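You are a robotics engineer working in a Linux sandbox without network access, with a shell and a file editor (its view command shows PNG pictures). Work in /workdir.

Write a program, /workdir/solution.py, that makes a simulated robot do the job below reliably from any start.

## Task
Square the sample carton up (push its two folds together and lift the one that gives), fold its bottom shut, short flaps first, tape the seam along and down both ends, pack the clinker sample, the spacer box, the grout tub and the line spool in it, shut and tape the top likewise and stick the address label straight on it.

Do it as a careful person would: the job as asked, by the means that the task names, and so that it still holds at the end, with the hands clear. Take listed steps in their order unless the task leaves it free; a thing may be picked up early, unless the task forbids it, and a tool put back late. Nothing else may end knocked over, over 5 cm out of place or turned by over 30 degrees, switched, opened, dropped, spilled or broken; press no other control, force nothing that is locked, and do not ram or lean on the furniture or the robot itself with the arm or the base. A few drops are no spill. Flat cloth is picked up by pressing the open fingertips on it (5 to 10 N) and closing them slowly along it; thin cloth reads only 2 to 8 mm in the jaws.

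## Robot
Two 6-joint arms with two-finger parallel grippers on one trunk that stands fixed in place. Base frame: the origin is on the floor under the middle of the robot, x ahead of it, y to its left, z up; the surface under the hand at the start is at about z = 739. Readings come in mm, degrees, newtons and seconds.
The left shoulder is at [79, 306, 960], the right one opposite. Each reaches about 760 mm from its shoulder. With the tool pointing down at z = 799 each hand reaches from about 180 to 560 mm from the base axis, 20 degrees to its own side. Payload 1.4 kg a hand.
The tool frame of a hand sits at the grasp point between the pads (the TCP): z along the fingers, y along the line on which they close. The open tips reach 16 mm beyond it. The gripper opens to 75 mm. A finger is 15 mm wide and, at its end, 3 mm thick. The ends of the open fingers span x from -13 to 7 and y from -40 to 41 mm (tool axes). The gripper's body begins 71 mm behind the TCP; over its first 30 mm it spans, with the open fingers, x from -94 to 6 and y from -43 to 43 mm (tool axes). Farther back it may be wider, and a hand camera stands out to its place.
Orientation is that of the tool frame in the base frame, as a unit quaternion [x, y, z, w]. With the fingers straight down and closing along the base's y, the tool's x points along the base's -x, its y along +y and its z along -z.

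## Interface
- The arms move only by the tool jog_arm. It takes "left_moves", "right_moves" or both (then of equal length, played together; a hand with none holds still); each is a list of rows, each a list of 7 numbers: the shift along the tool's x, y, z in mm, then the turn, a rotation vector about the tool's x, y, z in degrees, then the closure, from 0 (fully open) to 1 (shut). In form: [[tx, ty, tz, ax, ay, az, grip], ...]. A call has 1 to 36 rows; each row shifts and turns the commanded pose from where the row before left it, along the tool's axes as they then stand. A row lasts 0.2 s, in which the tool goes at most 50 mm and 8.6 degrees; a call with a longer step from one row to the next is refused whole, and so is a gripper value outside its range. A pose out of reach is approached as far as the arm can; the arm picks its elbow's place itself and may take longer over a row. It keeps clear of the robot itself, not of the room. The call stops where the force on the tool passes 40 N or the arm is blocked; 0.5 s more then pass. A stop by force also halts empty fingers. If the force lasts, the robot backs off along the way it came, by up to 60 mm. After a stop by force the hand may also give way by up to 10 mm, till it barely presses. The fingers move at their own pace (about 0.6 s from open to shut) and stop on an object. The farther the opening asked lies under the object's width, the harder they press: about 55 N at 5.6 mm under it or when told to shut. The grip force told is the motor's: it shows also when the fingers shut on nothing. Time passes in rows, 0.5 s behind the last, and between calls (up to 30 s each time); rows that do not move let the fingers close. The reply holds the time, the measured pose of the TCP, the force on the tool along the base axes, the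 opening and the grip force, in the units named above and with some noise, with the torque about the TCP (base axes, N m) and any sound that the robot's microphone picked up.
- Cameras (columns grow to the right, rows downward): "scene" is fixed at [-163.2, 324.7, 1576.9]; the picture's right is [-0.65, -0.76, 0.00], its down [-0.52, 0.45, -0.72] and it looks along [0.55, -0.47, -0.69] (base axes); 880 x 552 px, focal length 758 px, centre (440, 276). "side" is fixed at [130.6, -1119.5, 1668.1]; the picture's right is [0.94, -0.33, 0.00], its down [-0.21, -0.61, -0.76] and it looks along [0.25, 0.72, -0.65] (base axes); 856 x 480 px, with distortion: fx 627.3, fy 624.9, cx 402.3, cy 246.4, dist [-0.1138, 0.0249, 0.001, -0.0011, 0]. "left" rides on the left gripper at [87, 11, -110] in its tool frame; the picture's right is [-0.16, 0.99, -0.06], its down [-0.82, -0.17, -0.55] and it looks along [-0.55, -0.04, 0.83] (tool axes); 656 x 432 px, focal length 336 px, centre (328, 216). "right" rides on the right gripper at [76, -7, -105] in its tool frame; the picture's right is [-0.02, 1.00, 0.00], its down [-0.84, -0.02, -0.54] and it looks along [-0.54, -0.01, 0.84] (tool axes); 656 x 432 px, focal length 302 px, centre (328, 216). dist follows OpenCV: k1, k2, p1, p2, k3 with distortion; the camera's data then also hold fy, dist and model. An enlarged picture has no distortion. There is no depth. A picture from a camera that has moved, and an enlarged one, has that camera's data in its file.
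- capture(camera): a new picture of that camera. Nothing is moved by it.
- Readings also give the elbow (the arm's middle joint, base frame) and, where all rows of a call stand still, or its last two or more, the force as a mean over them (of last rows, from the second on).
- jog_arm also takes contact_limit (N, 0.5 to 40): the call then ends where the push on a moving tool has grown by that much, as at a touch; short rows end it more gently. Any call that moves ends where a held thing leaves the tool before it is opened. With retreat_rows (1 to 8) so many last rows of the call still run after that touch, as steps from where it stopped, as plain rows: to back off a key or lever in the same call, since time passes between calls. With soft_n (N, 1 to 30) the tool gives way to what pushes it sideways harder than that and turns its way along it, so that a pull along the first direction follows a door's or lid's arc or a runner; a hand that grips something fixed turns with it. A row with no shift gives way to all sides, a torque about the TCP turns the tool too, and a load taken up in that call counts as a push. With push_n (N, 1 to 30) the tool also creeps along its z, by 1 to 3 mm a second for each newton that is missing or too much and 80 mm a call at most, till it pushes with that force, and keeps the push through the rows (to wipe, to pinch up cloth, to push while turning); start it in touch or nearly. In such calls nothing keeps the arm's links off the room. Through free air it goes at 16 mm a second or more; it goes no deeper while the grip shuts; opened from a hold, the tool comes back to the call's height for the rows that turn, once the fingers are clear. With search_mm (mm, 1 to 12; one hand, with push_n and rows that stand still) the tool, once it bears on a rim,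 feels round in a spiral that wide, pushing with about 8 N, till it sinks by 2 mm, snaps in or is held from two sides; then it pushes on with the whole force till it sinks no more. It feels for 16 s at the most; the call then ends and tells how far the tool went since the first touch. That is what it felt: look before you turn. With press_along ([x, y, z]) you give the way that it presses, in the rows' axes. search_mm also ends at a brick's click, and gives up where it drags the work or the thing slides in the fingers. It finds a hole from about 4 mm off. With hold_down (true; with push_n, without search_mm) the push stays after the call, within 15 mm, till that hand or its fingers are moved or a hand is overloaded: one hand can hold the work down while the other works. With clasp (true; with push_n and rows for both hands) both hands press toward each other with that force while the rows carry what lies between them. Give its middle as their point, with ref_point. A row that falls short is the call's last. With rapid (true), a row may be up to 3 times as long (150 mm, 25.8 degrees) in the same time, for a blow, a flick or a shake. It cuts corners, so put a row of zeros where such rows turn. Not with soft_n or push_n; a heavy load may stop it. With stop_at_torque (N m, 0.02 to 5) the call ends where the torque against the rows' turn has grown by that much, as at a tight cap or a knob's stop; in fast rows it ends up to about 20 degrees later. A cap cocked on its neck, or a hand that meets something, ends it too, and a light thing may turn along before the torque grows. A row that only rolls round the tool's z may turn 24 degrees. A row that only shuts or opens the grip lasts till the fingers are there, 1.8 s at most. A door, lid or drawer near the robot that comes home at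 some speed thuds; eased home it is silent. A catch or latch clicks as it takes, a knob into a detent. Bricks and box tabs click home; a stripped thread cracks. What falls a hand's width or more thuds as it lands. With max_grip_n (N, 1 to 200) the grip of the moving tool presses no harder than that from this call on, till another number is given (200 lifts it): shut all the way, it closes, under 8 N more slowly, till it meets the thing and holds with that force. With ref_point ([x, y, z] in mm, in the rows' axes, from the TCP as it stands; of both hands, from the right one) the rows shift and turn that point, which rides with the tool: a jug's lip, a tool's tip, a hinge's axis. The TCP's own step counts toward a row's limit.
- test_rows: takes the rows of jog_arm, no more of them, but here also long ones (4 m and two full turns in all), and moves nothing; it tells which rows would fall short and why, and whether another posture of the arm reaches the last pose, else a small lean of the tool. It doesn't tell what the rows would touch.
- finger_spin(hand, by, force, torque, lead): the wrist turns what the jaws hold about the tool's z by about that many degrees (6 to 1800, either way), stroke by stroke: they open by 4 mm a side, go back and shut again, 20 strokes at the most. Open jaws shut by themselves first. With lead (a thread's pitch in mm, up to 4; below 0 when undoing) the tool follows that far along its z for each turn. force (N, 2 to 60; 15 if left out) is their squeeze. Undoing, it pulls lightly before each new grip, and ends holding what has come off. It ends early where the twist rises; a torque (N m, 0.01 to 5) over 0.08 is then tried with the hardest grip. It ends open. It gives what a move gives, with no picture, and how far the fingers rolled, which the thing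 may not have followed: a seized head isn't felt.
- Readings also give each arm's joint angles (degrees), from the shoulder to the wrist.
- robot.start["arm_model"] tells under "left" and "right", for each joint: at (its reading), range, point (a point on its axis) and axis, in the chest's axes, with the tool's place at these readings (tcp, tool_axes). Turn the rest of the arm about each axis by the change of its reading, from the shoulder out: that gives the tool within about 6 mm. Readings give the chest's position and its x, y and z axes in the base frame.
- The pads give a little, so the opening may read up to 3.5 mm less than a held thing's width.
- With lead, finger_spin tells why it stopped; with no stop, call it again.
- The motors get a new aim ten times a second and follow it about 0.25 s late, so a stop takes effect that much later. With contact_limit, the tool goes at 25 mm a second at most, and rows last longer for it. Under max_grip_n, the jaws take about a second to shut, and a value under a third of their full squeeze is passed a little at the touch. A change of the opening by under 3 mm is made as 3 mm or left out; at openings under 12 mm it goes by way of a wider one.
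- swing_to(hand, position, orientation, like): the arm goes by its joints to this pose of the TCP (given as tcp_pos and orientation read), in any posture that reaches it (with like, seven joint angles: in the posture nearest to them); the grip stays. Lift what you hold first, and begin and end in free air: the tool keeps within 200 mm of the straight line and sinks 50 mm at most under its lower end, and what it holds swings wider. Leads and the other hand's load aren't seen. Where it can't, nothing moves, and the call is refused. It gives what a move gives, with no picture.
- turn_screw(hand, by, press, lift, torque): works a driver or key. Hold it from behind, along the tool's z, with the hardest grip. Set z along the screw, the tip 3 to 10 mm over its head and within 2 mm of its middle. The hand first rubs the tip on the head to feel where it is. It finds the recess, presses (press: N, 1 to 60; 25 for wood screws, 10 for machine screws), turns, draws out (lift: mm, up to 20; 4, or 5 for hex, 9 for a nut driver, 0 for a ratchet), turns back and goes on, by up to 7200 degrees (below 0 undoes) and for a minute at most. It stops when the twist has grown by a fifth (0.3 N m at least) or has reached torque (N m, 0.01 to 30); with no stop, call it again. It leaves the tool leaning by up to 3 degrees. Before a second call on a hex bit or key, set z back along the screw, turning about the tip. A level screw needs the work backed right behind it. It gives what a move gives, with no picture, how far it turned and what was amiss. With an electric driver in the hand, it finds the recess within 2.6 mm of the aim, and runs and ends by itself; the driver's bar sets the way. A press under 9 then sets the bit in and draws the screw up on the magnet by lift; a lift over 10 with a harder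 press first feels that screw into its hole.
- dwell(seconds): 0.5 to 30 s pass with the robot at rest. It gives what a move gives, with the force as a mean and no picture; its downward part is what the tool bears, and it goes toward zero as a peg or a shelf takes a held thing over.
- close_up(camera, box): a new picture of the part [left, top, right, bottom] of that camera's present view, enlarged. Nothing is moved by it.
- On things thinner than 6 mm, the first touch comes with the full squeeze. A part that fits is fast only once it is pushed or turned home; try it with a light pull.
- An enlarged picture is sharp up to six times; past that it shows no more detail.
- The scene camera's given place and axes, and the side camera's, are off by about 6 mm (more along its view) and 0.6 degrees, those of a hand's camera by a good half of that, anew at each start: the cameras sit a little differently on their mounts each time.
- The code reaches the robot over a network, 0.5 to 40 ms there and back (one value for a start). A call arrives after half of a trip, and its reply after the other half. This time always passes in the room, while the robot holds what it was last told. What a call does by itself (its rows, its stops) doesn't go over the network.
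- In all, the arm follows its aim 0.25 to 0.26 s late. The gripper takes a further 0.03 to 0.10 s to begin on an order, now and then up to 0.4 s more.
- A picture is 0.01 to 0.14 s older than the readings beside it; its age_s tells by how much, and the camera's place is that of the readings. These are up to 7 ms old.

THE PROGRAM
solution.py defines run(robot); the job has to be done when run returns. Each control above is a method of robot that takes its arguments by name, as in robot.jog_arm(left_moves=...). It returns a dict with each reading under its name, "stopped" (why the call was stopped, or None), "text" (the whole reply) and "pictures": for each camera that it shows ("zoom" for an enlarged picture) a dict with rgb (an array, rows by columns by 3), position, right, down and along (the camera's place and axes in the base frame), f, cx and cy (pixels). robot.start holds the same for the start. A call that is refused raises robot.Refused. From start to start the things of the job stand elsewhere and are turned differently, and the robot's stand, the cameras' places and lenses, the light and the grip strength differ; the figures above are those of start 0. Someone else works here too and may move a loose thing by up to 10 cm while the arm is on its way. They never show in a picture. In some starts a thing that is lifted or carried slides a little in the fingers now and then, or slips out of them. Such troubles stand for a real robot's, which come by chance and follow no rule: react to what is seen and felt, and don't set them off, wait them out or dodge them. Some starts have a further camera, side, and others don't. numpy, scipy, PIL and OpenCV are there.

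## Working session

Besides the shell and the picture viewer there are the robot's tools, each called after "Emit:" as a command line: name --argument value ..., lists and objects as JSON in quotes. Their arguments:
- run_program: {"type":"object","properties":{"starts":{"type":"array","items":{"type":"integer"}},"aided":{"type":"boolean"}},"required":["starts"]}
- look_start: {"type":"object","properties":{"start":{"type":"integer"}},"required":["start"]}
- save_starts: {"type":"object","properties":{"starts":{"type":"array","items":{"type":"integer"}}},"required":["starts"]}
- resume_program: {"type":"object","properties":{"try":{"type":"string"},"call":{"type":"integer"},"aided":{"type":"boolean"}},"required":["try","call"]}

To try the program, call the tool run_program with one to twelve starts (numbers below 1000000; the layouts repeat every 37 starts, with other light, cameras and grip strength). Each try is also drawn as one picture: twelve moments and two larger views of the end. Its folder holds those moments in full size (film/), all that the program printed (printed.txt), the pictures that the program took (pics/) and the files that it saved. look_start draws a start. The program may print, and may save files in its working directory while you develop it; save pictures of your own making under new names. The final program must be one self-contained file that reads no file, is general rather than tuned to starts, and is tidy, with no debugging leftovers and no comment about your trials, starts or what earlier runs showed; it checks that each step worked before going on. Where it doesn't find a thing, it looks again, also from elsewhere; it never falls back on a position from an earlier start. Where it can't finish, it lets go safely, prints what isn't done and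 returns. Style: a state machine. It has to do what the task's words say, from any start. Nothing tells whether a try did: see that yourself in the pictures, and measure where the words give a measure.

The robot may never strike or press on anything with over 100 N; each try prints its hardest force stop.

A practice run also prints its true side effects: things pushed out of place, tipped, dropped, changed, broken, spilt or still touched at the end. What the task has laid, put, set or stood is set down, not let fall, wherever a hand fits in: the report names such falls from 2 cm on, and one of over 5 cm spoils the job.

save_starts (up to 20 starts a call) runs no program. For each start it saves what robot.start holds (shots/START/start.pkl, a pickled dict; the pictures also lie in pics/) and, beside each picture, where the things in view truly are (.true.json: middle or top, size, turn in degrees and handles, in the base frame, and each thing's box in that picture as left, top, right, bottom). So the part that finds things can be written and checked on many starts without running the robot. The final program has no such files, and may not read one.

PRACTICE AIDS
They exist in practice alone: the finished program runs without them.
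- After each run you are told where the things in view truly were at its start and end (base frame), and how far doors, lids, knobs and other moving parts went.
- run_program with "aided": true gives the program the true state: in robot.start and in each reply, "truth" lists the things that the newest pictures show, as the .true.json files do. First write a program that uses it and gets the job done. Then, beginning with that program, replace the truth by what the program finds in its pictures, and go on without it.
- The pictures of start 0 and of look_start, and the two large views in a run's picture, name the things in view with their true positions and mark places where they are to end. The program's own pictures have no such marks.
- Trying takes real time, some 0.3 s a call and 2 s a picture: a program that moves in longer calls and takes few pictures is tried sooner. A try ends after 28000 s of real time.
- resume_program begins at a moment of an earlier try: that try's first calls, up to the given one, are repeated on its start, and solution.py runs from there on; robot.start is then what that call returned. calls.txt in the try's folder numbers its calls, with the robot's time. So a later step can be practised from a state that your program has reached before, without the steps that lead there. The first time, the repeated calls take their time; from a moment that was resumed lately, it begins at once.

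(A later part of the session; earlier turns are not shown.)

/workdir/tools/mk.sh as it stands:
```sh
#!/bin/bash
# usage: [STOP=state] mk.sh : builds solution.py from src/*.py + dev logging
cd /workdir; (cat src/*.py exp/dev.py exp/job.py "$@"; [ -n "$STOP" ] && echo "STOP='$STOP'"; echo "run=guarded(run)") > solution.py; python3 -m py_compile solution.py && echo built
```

```bash
cd /workdir && wc -l src/*.py exp/dev.py exp/job.py tools/dry*.py
```

```text
   132 src/a_base.py
   204 src/b_arm.py
    63 src/c_view.py
   291 src/d_rig.py
   135 src/e_calib.py
   156 src/f_find.py
    99 src/g_things.py
   169 src/h_poses.py
   188 src/i_scene.py
   179 src/j_porter.py
   128 src/j_squaring.py
   531 src/k_job.py
    49 exp/dev.py
   127 exp/job.py
    51 tools/dry.py
    37 tools/dry_extra.py
  2539 total
```

```bash
cd /workdir && cat src/k_job.py
```

```text
# ---------------------------------------------------------------- the job

WORK_PLACES = ((470, -225, 32), (485, -200, 34), (445, -250, 29), (425, -270, 26), (505, -180, 35))
LABEL = 37.0
HAND_OVER = vec(340, 20)
SLOTS = {"grout tub": (-8, -75), "line spool": (38, 70), "clinker sample": (-26, 25), "spacer box": (40, -7)}
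STEPS = ("find the things", "square the carton up", "shut and tape the bottom", *(f"pack the {name}" for name in SLOTS),
         "shut and tape the top", "stick the label on", "put the tape gun back")


def swept(frame, xs, ys):
    """Balls that cover a rectangle on the bench."""
    x, y = (np.linspace(low + 20, high - 20, int(high - low) // 30) for low, high in (xs, ys))
    return carried(frame, np.array([(*point, 20, 20) for point in itertools.product(x, y)]))


def work_space(place):
    """The part of the bench that the carton and the hands need at a work place."""
    return np.vstack([swept(placed(*place), (-115, 120), (-150, 150)), swept(placed(*place), (-85, 0), (-230, -150)),
                      swept(placed(*place), (-40, 40), (140, 200))])


class Job:
    """The state machine: each state is a method that does and checks one step and returns the next state."""

    def __init__(self, robot):
        self.rig = Rig(robot)
        self.left, self.right = self.rig.hands
        self.scene = Scene(self.rig)
        self.porter = Porter(self.rig, self.scene)
        self.work_place = self.gun_home = self.squaring = self.fork = None
        self.to_do, self.rivals, self.pushes = list(STEPS), [], itertools.cycle(PUSHES)

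    def run(self):
        state, visits, setbacks = self.survey, collections.Counter(), collections.Counter()
        while self.to_do and setbacks[self.to_do[0]] < 5 and visits[self.to_do[0], state] < 14:
            visits[self.to_do[0], state] += 1
            try:
                state = state()
            except Trouble as trouble:
                print(f"Trouble in trying to {self.to_do[0]}: {trouble}")
                setbacks[self.to_do[0]] += 1
                state = self.recover
        for move in (self.let_go, *(functools.partial(hand.travel, REST[hand.side]) for hand in self.rig.hands)):
            with contextlib.suppress(Trouble):
                move()
        print("Not done: " + "; ".join(self.to_do) if self.to_do else "The carton is packed, taped and labelled.")

    def step_done(self):
        del self.to_do[0]
        return self.decide

    def decide(self):
        """Choose the state that suits the carton and the next step."""
        carton, step = self.scene.carton, self.to_do[0]
        if step == "square the carton up":
            return self.clear if carton.corner < 72 else self.step_done()
        if carton.lying:
            return self.stand
        if step == "shut and tape the bottom":
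            return self.ready_gun
        if not carton.sealed:
            return self.tip_over
        return {"shut and tape the top": self.fold_short, "stick the label on": self.label,
                "put the tape gun back": self.tidy}.get(step, self.pack)

    def recover(self):
        """Free the hands and see how things stand."""
        self.let_go()
        if self.to_do[0] == "find the things":
            return self.survey
        carton = self.inspect(shift=14, turn=6, corner=8 * (not self.scene.carton.sealed), flaps=3, rivals=self.rivals)
        self.rivals = []
        if carton.corner < 8:
            self.scene.note(CARTON, carton.place)
            self.find_flat_carton()
        if carton.lying:
            return self.decide
        if self.to_do[0].startswith("shut"):
            self.scene.read_flaps()
        return self.realign if self.astray() else self.decide

    # ---- shared moves

    def let_go(self):
        for hand in self.rig.hands[::-1]:
            hand.back_off()
        if self.porter.under_way:
            self.porter.break_off()

    def astray(self):
        miss = self.scene.carton.place - self.work_place
        return norm(miss[:2]) > 14 or abs(miss[2]) > 3

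    def watch(self, hand):
        """Stand by, looking at the carton."""
        hand.travel(self.scene.viewpoint(hand, self.scene.carton.frame[:3, 3], *((420, 50) if hand is self.right else (540, 0))), 75)

    def inspect(self, **doubts):
        for hand in self.rig.hands:
            self.watch(hand)
        self.right.move(self.right.aim)
        return self.follow(**doubts)

    def follow(self, **doubts):
        if not self.scene.track(**doubts):
            raise Trouble("the carton is not as expected")
        return self.scene.carton

    def find_flat_carton(self):
        for hand in self.rig.hands:
            self.watch(hand)
        return self.scene.locate(CARTON, self.right)

    def park(self, name, keep_out):
        """Bring an item to the free place nearest to where both hands reach."""
        spots = sorted(itertools.product(range(240, 600, 15), range(-160, 440, 15)), key=lambda spot: norm(spot - HAND_OVER))
        places = ((*spot, yaw) for spot in spots for yaw in KINDS[name].yaws[::3])
        goals = list(itertools.islice(self.porter.free_places(name, places, keep_out), 0, 24, 3))
        if not goals:
            raise Trouble(f"there is no room to set the {name} aside")
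        hand = self.porter.bring(name, self.rig.hands, Site(goals))
        self.scene.locate(name, hand)
        hand.travel(REST[hand.side])

    def shift_gun(self, places):
        goals = list(itertools.islice(places, 30))
        if not goals:
            raise Trouble("there is no room for the tape gun")
        self.scene.locate(GUN, self.porter.bring(GUN, [self.right], Site(goals)))

    # ---- states

    def survey(self):
        views = self.scene.survey()
        for name in KINDS:
            self.scene.find(name, views)
        for name in (CARTON, GUN, FEEDER, *LOADS):
            if name not in self.rig.things:
                self.scene.locate(name, self.right if name in (CARTON, GUN) else self.left)
        self.scene.review((CARTON, GUN, *LOADS))
        self.gun_home = self.scene.places[GUN]

        def merit(place):
            space = work_space(place)
            footing = apply(inverse(self.scene.edge) @ placed(*place), (-84, END, 0))[0]
            crowd = sum(block_clearance(space, self.rig.things[name]) < 0 for name in (*LOADS, GUN))
            return min(footing, block_clearance(space, self.rig.things[FEEDER]), 25) - 3 * crowd

        self.work_place = max(WORK_PLACES, key=merit)
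        return self.step_done()

    def in_the_way(self, space):
        return [name for name in (*LOADS, GUN) if name in self.rig.things and block_clearance(space, self.rig.things[name]) < 5]

    def plan_squaring(self):
        """The plan for the nearest place at which the carton can be opened with the fewest things set aside."""
        here, going = self.scene.carton.place, self.in_the_way(work_space(self.work_place))
        loose = [block for name in (*LOADS, GUN) if name not in going for block in self.rig.things[name]]
        places = sorted(itertools.product(range(425, 540, 20), range(-320, -40, 20), (here[2], *range(-20, 31, 10))),
                        key=lambda place: norm((place - here) * (1, 1, 2)))

        def plans():
            for place in [here] * int(here[0] > 405) + places:
                footing = apply(inverse(self.scene.edge) @ placed(*place), [(-50, 110, 0), (-50, -270, 0)])[:, 0].min()
                plan = Squaring(self.rig, place, loose) if footing > (0 if place is here else 12) else None
                if plan and plan.margin > 2 and (place is here or plan.allows_drawing(here)):
                    yield plan

        return choose(itertools.islice(plans(), 15), lambda plan: -len(set(self.in_the_way(plan.space)) - set(going)),
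                      "square the carton up", enough=0)

    def clear(self):
        """Set aside what lies where the hands or the carton have to go."""
        self.squaring = self.plan_squaring()
        keep_out = np.vstack([work_space(self.work_place), self.squaring.space])
        crowd = sorted(self.in_the_way(keep_out), key=lambda name: -self.scene.places[name][1])
        if not crowd:
            return self.square if self.squaring.place is self.scene.carton.place else self.draw
        if crowd[0] == GUN:
            shifts = itertools.product(range(-150, 61, 15), range(-150, 1, 15), range(-30, 31, 15))
            self.shift_gun(self.porter.free_places(GUN, self.scene.places[GUN] + sorted(shifts, key=norm), keep_out))
        else:
            self.park(crowd[0], keep_out)
        return self.clear

    def arrive(self, legs):
        """Bring hands (hand: legs) over the flat carton; tell whether it and the things round it still lie as they did."""
        for hand, way in legs.items():
            hand.travel(way["reach"][0], 0)
        moved = self.scene.carton.corner < 8 and self.scene.review((CARTON, GUN, *LOADS))
        if moved:
            self.find_flat_carton()
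        return not moved

    def draw(self):
        """Draw the flat carton to the place where it is to be opened."""
        goal, legs = self.squaring.place, self.squaring.drawing(self.scene.carton.place)
        if not legs or self.scene.carton.corner > 20:
            raise Trouble("there is no room to draw the carton")
        if not self.arrive(legs):
            return self.clear
        for hand, way in legs.items():
            hand.move(*way["reach"][1:], step=10)
        self.rig.move({hand: way["draw"] for hand, way in legs.items()}, step=9, hold=2)
        probe(self, 'drawn %s %s' % tuple(I((h.tool - h.aim.tool)[:3, 3]) for h in legs))
        self.rig.move({hand: way["leave"] for hand, way in legs.items()}, step=10)
        self.scene.note(CARTON, goal)
        self.find_flat_carton()
        print('  goal', I(goal))
        return self.clear

    def square(self):
        """Push the two folds together, lift the one that gives and lead it so far over that it springs back square."""
        plan, start, misses = self.squaring, self.scene.carton.corner, []
        if not self.arrive({hand: plan.legs(hand) for hand in self.rig.hands}):
            return self.clear
        for hand in self.rig.hands:
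            _, near, on_bench = plan.legs(hand)["reach"]
            hand.move(near, step=15)
            hand.settle()
            hand.move(on_bench.tool, on_bench, step=5, hold=2)
            misses.append((hand.tool - on_bench.tool)[:3, 3] @ plan.folds[:3, :3])
        higher, harder = next(self.pushes) if start < 8 else (1, 0.6)
        left, right = (plan.legs(hand, (misses[0][0], 0, miss[2] + higher * (hand is self.right)), harder, start)
                       for hand, miss in zip(self.rig.hands, misses))
        self.rivals = [plan.carton(corner) for corner in range(2, 93, 15)]
        for hand, legs in ((self.left, left), (self.right, right)):
            hand.move(*legs["aim"], step=5)
            hand.settle()
        for stop, push in zip(left["open"], right["open"]):
            self.rig.move({self.left: [stop], self.right: [push]}, step=6)
        excess = norm(apply(self.left.tool - self.right.tool, TIP)) - norm(apply(stop.tool - push.tool, TIP))
        probe(self, 'span %.1f' % excess)
        if excess > 5:
            self.rig.move({self.left: left["undo"], self.right: right["undo"]}, step=8)
            raise Trouble("neither fold gave")
        self.rig.move({self.left: left["rise"], self.right: right["rise"]}, step=9)
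        self.scene.note_carton(plan.carton(90))
        self.left.move(*left["leave"], step=10)
        self.left.travel(REST["left"])
        self.right.move(*right["over"], step=9, hold=20)
        probe(self, 'over')
        self.right.move(*right["leave"], step=9)
        if self.inspect(shift=10, turn=3, corner=8).corner < 72:
            raise Trouble("the carton did not open")
        return self.step_done()

    def stand(self):
        """Pinch the upper flap of the lying carton and roll the carton upright at the work place."""
        carton, space = self.scene.carton, work_space(self.work_place)
        self.scene.review(LOADS)
        for name in set(self.in_the_way(space)) - {GUN}:
            self.park(name, space)
        upright = Carton(*self.work_place, False, carton.sealed, carton.corner)
        self.rivals = [carton, upright]
        options = {self.right: ((20, 30, 40, 50), (0, 8, 16, 24), (0, 20, -20, 35, -35), (0, 40, -30), (0, 180)),
                   self.left: ((20, 30, 40), (0,), (45, 55), (55,), (0,))}
        ways = ((hand, raising(carton, upright, y, aside, roll, droop, lean))
                for hand in options for droop, lean, aside, y, roll in itertools.product(*options[hand]))

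        def score(way):
            hand, path = way
            margin = hand.margin(path[:2], self.rig.obstacles("backdrop"), 75)
            return margin if margin < -3 else min(margin, hand.margin(path[2:], self.rig.obstacles("backdrop", CARTON), 50))

        hand, path = choose(ways, score, "stand the carton up", enough=10)
        hand.other.travel(REST[hand.other.side])
        hand.travel(path[0], 75)
        hand.move(path[1], step=10)
        hand.settle()
        hand.grip(0, 10, hold=5)
        probe(self, 'light')
        hand.move(*path[2:5], step=10)
        self.pinch(hand)
        hand.move(*path[5:-1], step=15, hold=2)
        hand.grip(50, hold=2)
        self.scene.note_carton(upright)
        hand.move(path[-1], step=12)
        self.inspect(shift=12, turn=5, corner=0 if carton.sealed else 10, flaps=4)
        self.rivals = []
        return self.decide

    def realign(self):
        """Clasp the upright carton by its end walls and slide it back to the work place."""
        carton, legs = self.scene.carton, {}
        goal = carton.moved(self.work_place)
        for hand in self.rig.hands:
            legs[hand] = hand.choose((sliding(hand, carton.frame, goal.frame, lean, 1.2 if carton.sealed else 0.4)
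                                      for lean in (65, 80, 50, 35)), "slide the carton", 75)
            hand.reach(legs[hand]["reach"], 75)
        for leg in ("slide", "leave"):
            self.rig.move({hand: way[leg] for hand, way in legs.items()}, step=9, turn=4, hold=2)
        self.scene.note_carton(goal)
        self.inspect(shift=10, turn=4)
        return self.decide

    def pinch(self, hand):
        hand.grip(0, hold=3)
        if not 1.2 < hand.width < 6:
            raise Trouble(f"the {hand.side} hand did not get the flap")

    def bend(self, targets):
        self.left.move(*targets, step=8, turn=5, hold=2)
        if not 1.2 < self.left.width < 8 or gap(self.left.tool, self.left.aim.tool)[0] > 20:
            raise Trouble("the flap does not follow the left hand")

    def unpinch(self, legs):
        self.left.jaws = 24
        self.left.move(*legs["open"], hold=2)
        self.left.leave(legs["leave"], 10)

    def gun_room(self, place):
        return self.porter.pick_up(self.right, GUN, WORKING_GRIP, place)[2]

    def ready_gun(self):
        """Turn the gun on the bench, if need be, so that the hand can take it the right way round."""
        here = self.scene.places[GUN]
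        if self.gun_room(here) > 8:
            return self.fold_short
        shifts = itertools.product(range(-150, 61, 30), range(-150, 91, 30), range(0, 131, 10))
        places = self.porter.free_places(GUN, here + sorted(shifts, key=norm), work_space(self.work_place))
        self.shift_gun(place for place in places if self.gun_room(place) > 14 and self.gun_room(place - 6 * Z) > 14)
        return self.ready_gun

    def fold_short(self):
        """Fold a short flap that still stands, so far down that it stays low; the carton is drawn to its place by it."""
        hand, carton = self.right, self.scene.carton
        if carton.flaps[:2].min() > 58:
            return self.hold_shut if carton.flaps.min() > 72 else self.fold_long
        k = int(carton.flaps[1] <= 58)
        placed_well = carton.moved(self.work_place)
        ways = ([short_fold(hand, box, 1 - 2 * k, carton.flaps[k], pitch) for box in (carton.frame, placed_well.frame)]
                for pitch in (15, 20, 10, 30, 40))
        legs = hand.choose(({**there, "reach": here["reach"], "draw": there["reach"][1:]} for here, there in ways), "fold a short flap", 40)
        self.watch(self.left)
        hand.reach(legs["reach"], 50)
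        self.pinch(hand)
        hand.move(*legs["draw"], step=10, turn=4)
        hand.move(*legs["fold"], step=8, turn=5)
        for (*_, hand.jaws), aim in zip(UNPINCHING, legs["open"]):
            hand.move(aim, step=12, turn=7)
        hand.move(*legs["press"], step=8, hold=10)
        probe(self, 'pressed')
        hand.move(*legs["leave"], step=12)
        self.scene.note_carton(placed_well)
        self.scene.expect({k: 70})
        self.inspect(shift=10, turn=4, corner=4, flaps=3, unknown=[k])
        return self.realign if k == LEFT and self.astray() else self.fold_short

    def fold_long(self):
        """Fold the long flaps with the left hand while the right one keeps down what is shut."""
        left, right = self.rig.hands
        carton = self.scene.carton
        back, front = (left.choose((long_fold(left, carton.frame, way, carton.flaps[k], pitch) for pitch in (72, 78, 84, 90)),
                                   "fold a long flap", 40) for way, k in ((1, BACK), (-1, FRONT)))
        iron = right.choose((ironing(right, carton.frame, lean) for lean in (14, 20, 26, 32)), "keep the short flaps down")
        keep = right.choose((keeping(right, carton.frame, lean) for lean in (0, 4, 8, 12, 16, 24)), "keep the long flaps down", 45)
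        left.reach(back["reach"], 40)
        self.pinch(left)
        right.travel(iron["reach"][0], 0)
        if carton.flaps[2:].max() < 22:
            right.move(*iron["reach"][1:], step=12, hold=2)
            probe(self, 'iron')
            self.bend(back["begin"])
            right.move(*iron["leave"], step=20)
        self.bend(back["fold"])
        right.move(*keep["reach"], step=12)
        probe(self, 'back')
        self.unpinch(back)
        right.move(*keep["back"], step=8)
        self.scene.expect({LEFT: 90, RIGHT: 90, BACK: 90})
        left.reach(front["reach"], 40)
        self.pinch(left)
        self.bend(front["begin"])
        self.bend(front["fold"])
        probe(self, 'front')
        right.move(*keep["lift"], step=10)
        right.jaws = 45
        right.move(*keep["spread"], step=8, hold=1)
        right.settle()
        right.move(*keep["both"], step=8, hold=1)
        probe(self, 'both')
        self.unpinch(front)
        probe(self, 'out')
        right.move(*keep["shut"], step=8, hold=1)
        probe(self, 'shut')
        self.scene.expect({FRONT: 90})
        return self.hold_shut

    def hold_shut(self):
        """Take both long flaps over with the left hand, so that the right one is free for the gun."""
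        left, right = self.rig.hands
        box = self.follow(shift=10, corner=2).frame
        self.fork = left.choose((forking(left, box, pitch) for pitch in (45, 52, 60)), "hold the long flaps", 49, [right.aim])
        left.reach(self.fork["reach"], 49)
        for aim in self.fork["press"]:
            left.move(aim, step=10)
        right.leave([right.aim.tool, shifted(right.aim.tool, 15 * Z)])
        self.watch(right)
        if self.follow(unknown=(FRONT, BACK)).flaps.min() < 72:
            raise Trouble("the long flaps are not shut")
        return self.tape

    def tape(self):
        """Tape the seam from the right wall to the left one; halfway the left hand makes room and holds a corner."""
        left, right = self.rig.hands
        gun = self.porter.approach(GUN, lambda: self.porter.plan(GUN, [right], Site([self.scene.places[GUN]]), [WORKING_GRIP]))
        self.porter.take(gun)
        right.travel(taping(right, self.scene.carton.frame, gun.grip)["reach"][0], step=25)
        right.settle()
        box, grip = self.follow().frame, self.porter.true_grip(gun)
        legs = taping(right, box, grip)
        holds = (pressing(left, box, (64, y), pointing(yaw, pitch, roll), 16)
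                 for pitch, y, yaw, roll in itertools.product((68, 58), (95, 70), (-122, -135), (-70, -90, -120)))
        hold = left.choose(holds, "hold the carton for taping", 0, [aim for leg in list(legs)[3:] for aim in legs[leg]])
        right.move(*legs["reach"], step=15)
        right.settle()
        right.move(*legs["stick"], step=8, hold=5)
        probe(self, 'stick')
        if "rip" not in right.move(*legs["begin"], step=6, turn=4):
            raise Trouble("the tape did not take")
        left.leave(self.fork["leave"])
        left.reach(hold["reach"], 0)
        for aim in hold["press"]:
            left.move(aim, step=10)
        right.move(*legs["along"], step=7, turn=4)
        self.tape_end(box, grip)
        right.move(*legs["leave"], step=15)
        left.leave(hold["leave"])
        left.travel(REST["left"])
        self.porter.put(gun)
        self.inspect()
        if not all(self.scene.tape_shows()):
            raise Trouble("the tape does not lie along the seam and down both ends")
        return self.step_done()

    def tape_end(self, box, grip):
        """Roll over the left edge and down the wall, pulling harder where the gun stays behind, and cut the tape."""
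        hand, roller, drag = self.right, apply(inverse(grip), ROLLER + 29 * Z), 0.4
        for leg, way in (("edge", box[:3, 1]), ("end", -Z)):
            hand.move(*taping(hand, box, grip, drag)[leg], step=7, turn=4, hold=1)
            for _ in range(3):
                distance, force = hand.lag(roller, way)
                probe(self, '%s lag %.0f' % (leg, distance))
                if distance < 4:
                    break
                drag = min(drag + force, 8)
                hand.move(taping(hand, box, grip, drag)[leg][-1], step=7, turn=4, hold=1)
        for aim in taping(hand, box, grip, drag)["cut"]:
            heard = hand.move(aim, step=8, turn=3, hold=1)
            probe(self, 'cut')
            if "snap" in heard:
                break

    def tip_over(self):
        """Clasp the carton by its end walls and roll it onto its back."""
        carton, legs = self.scene.carton, {}
        leans = sorted(itertools.product((35, 50, 65, 80), (0, 10, 20, 30, 42)), key=lambda lean: lean[1] - lean[0])
        for hand in self.rig.hands:
            legs[hand] = hand.choose((tipping(hand, carton.frame, 34, *lean) for lean in leans), "tip the carton over", 75)
            hand.reach(legs[hand]["reach"], 75)
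        lying = Carton(*apply(carton.frame, 4 * X)[:2], carton.place[2], True, True, carton.corner)
        self.rivals = [carton, lying]
        for leg in ("clasp", "roll", "leave"):
            self.rig.move({hand: way[leg] for hand, way in legs.items()}, step=9, turn=6, hold=2)
            probe(self, leg)
        self.scene.note_carton(lying)
        self.inspect(shift=12, turn=5, flaps=3)
        return self.stand

    def pack(self):
        """Put the next item into its place in the carton, by way of the middle of the bench if it is out of reach."""
        name, carton = self.to_do[0].removeprefix("pack the "), self.scene.carton
        slot = carton.frame[:3, :2] @ SLOTS[name]
        site = Site([carton.place + slot + 90 * Z], 8.0, (200 * Z - slot / 3, 120 * Z, 48 * Z), 2.0, 6.0)
        if self.porter.plan(name, self.rig.hands[::-1], site).margin < -2:
            self.park(name, work_space(carton.place))
        self.porter.bring(name, self.rig.hands[::-1], site)
        self.scene.track()
        return self.step_done()

    def label(self):
        """Peel the label off the feeder, lay it along the seam and press it on."""
        left, right = self.rig.hands
        self.scene.look(left, vec(*self.scene.places[FEEDER][:2], 75), 280)
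        self.scene.locate(FEEDER, left)
        blocks = self.rig.obstacles("backdrop", FEEDER)
        box = self.scene.carton.frame
        twists = [rot(roll * Z) @ rot(aside * Y) for aside in (0, -20, 20, -40, 40) for roll in (-90, 90)]
        ways = ((peeling(left, self.scene.places[FEEDER], pitch, twist), twist) for twist in twists for pitch in (72, 80, 64, 56))
        peel, twist = choose(ways, lambda way: min(left.margin(whole(way[0]), blocks, 26), left.margin(
            whole(laying(left, box, -LABEL, 64, way[1])), self.rig.obstacles("backdrop", CARTON), 0)), "take the label", 10)
        left.reach(peel["reach"], 26)
        left.grip(0, hold=3)
        left.move(*peel["peel"], step=6)
        probe(self, 'peeled')
        box = self.follow().frame
        lay = left.choose((laying(left, box, -LABEL, pitch, twist) for pitch in (64, 58, 70)), "lay the label")
        left.carry(string_of_balls(30 * Z, 110 * Z, 35, 3))
        left.travel(lay["reach"][0], step=20)
        left.carry()
        left.settle()
        left.move(*lay["lay"], step=6)
        left.settle()
        probe(self, 'laid', True)
        axes = choose((pointing(yaw, pitch, roll) for pitch in (20, 35) for yaw in (50, 0, 90) for roll in (50, 0, -50)),
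                      lambda axes: right.margin(whole(pressing(right, box, (-LABEL, -20), axes, 12)), width=0, blocks=self.rig.obstacles("backdrop", CARTON)), "press the label")
        press = pressing(right, box, (-LABEL, -20), axes, 12)
        right.reach(press["reach"], 0)
        right.move(*press["press"], step=8)
        left.jaws = 15
        left.move(*lay["open"], hold=3)
        left.move(*lay["leave"], step=7)
        self.watch(left)
        right.move(*press["leave"], step=12)
        for y in range(-50, 51, 20):
            right.move(*whole(pressing(right, box, (-LABEL, y), axes, 6)), step=14)
        self.inspect()
        return self.step_done()

    def tidy(self):
        """Put the gun back where it lay."""
        miss = self.scene.places[GUN] - self.gun_home
        if norm(miss[:2]) < 25 and abs(wrap(miss[2])) < 12:
            return self.step_done()
        shifts = itertools.product(range(-20, 21, 10), range(-20, 21, 10), (0, -8, 8))
        self.shift_gun(iter(self.gun_home + sorted(shifts, key=norm)))
        return self.tidy
```

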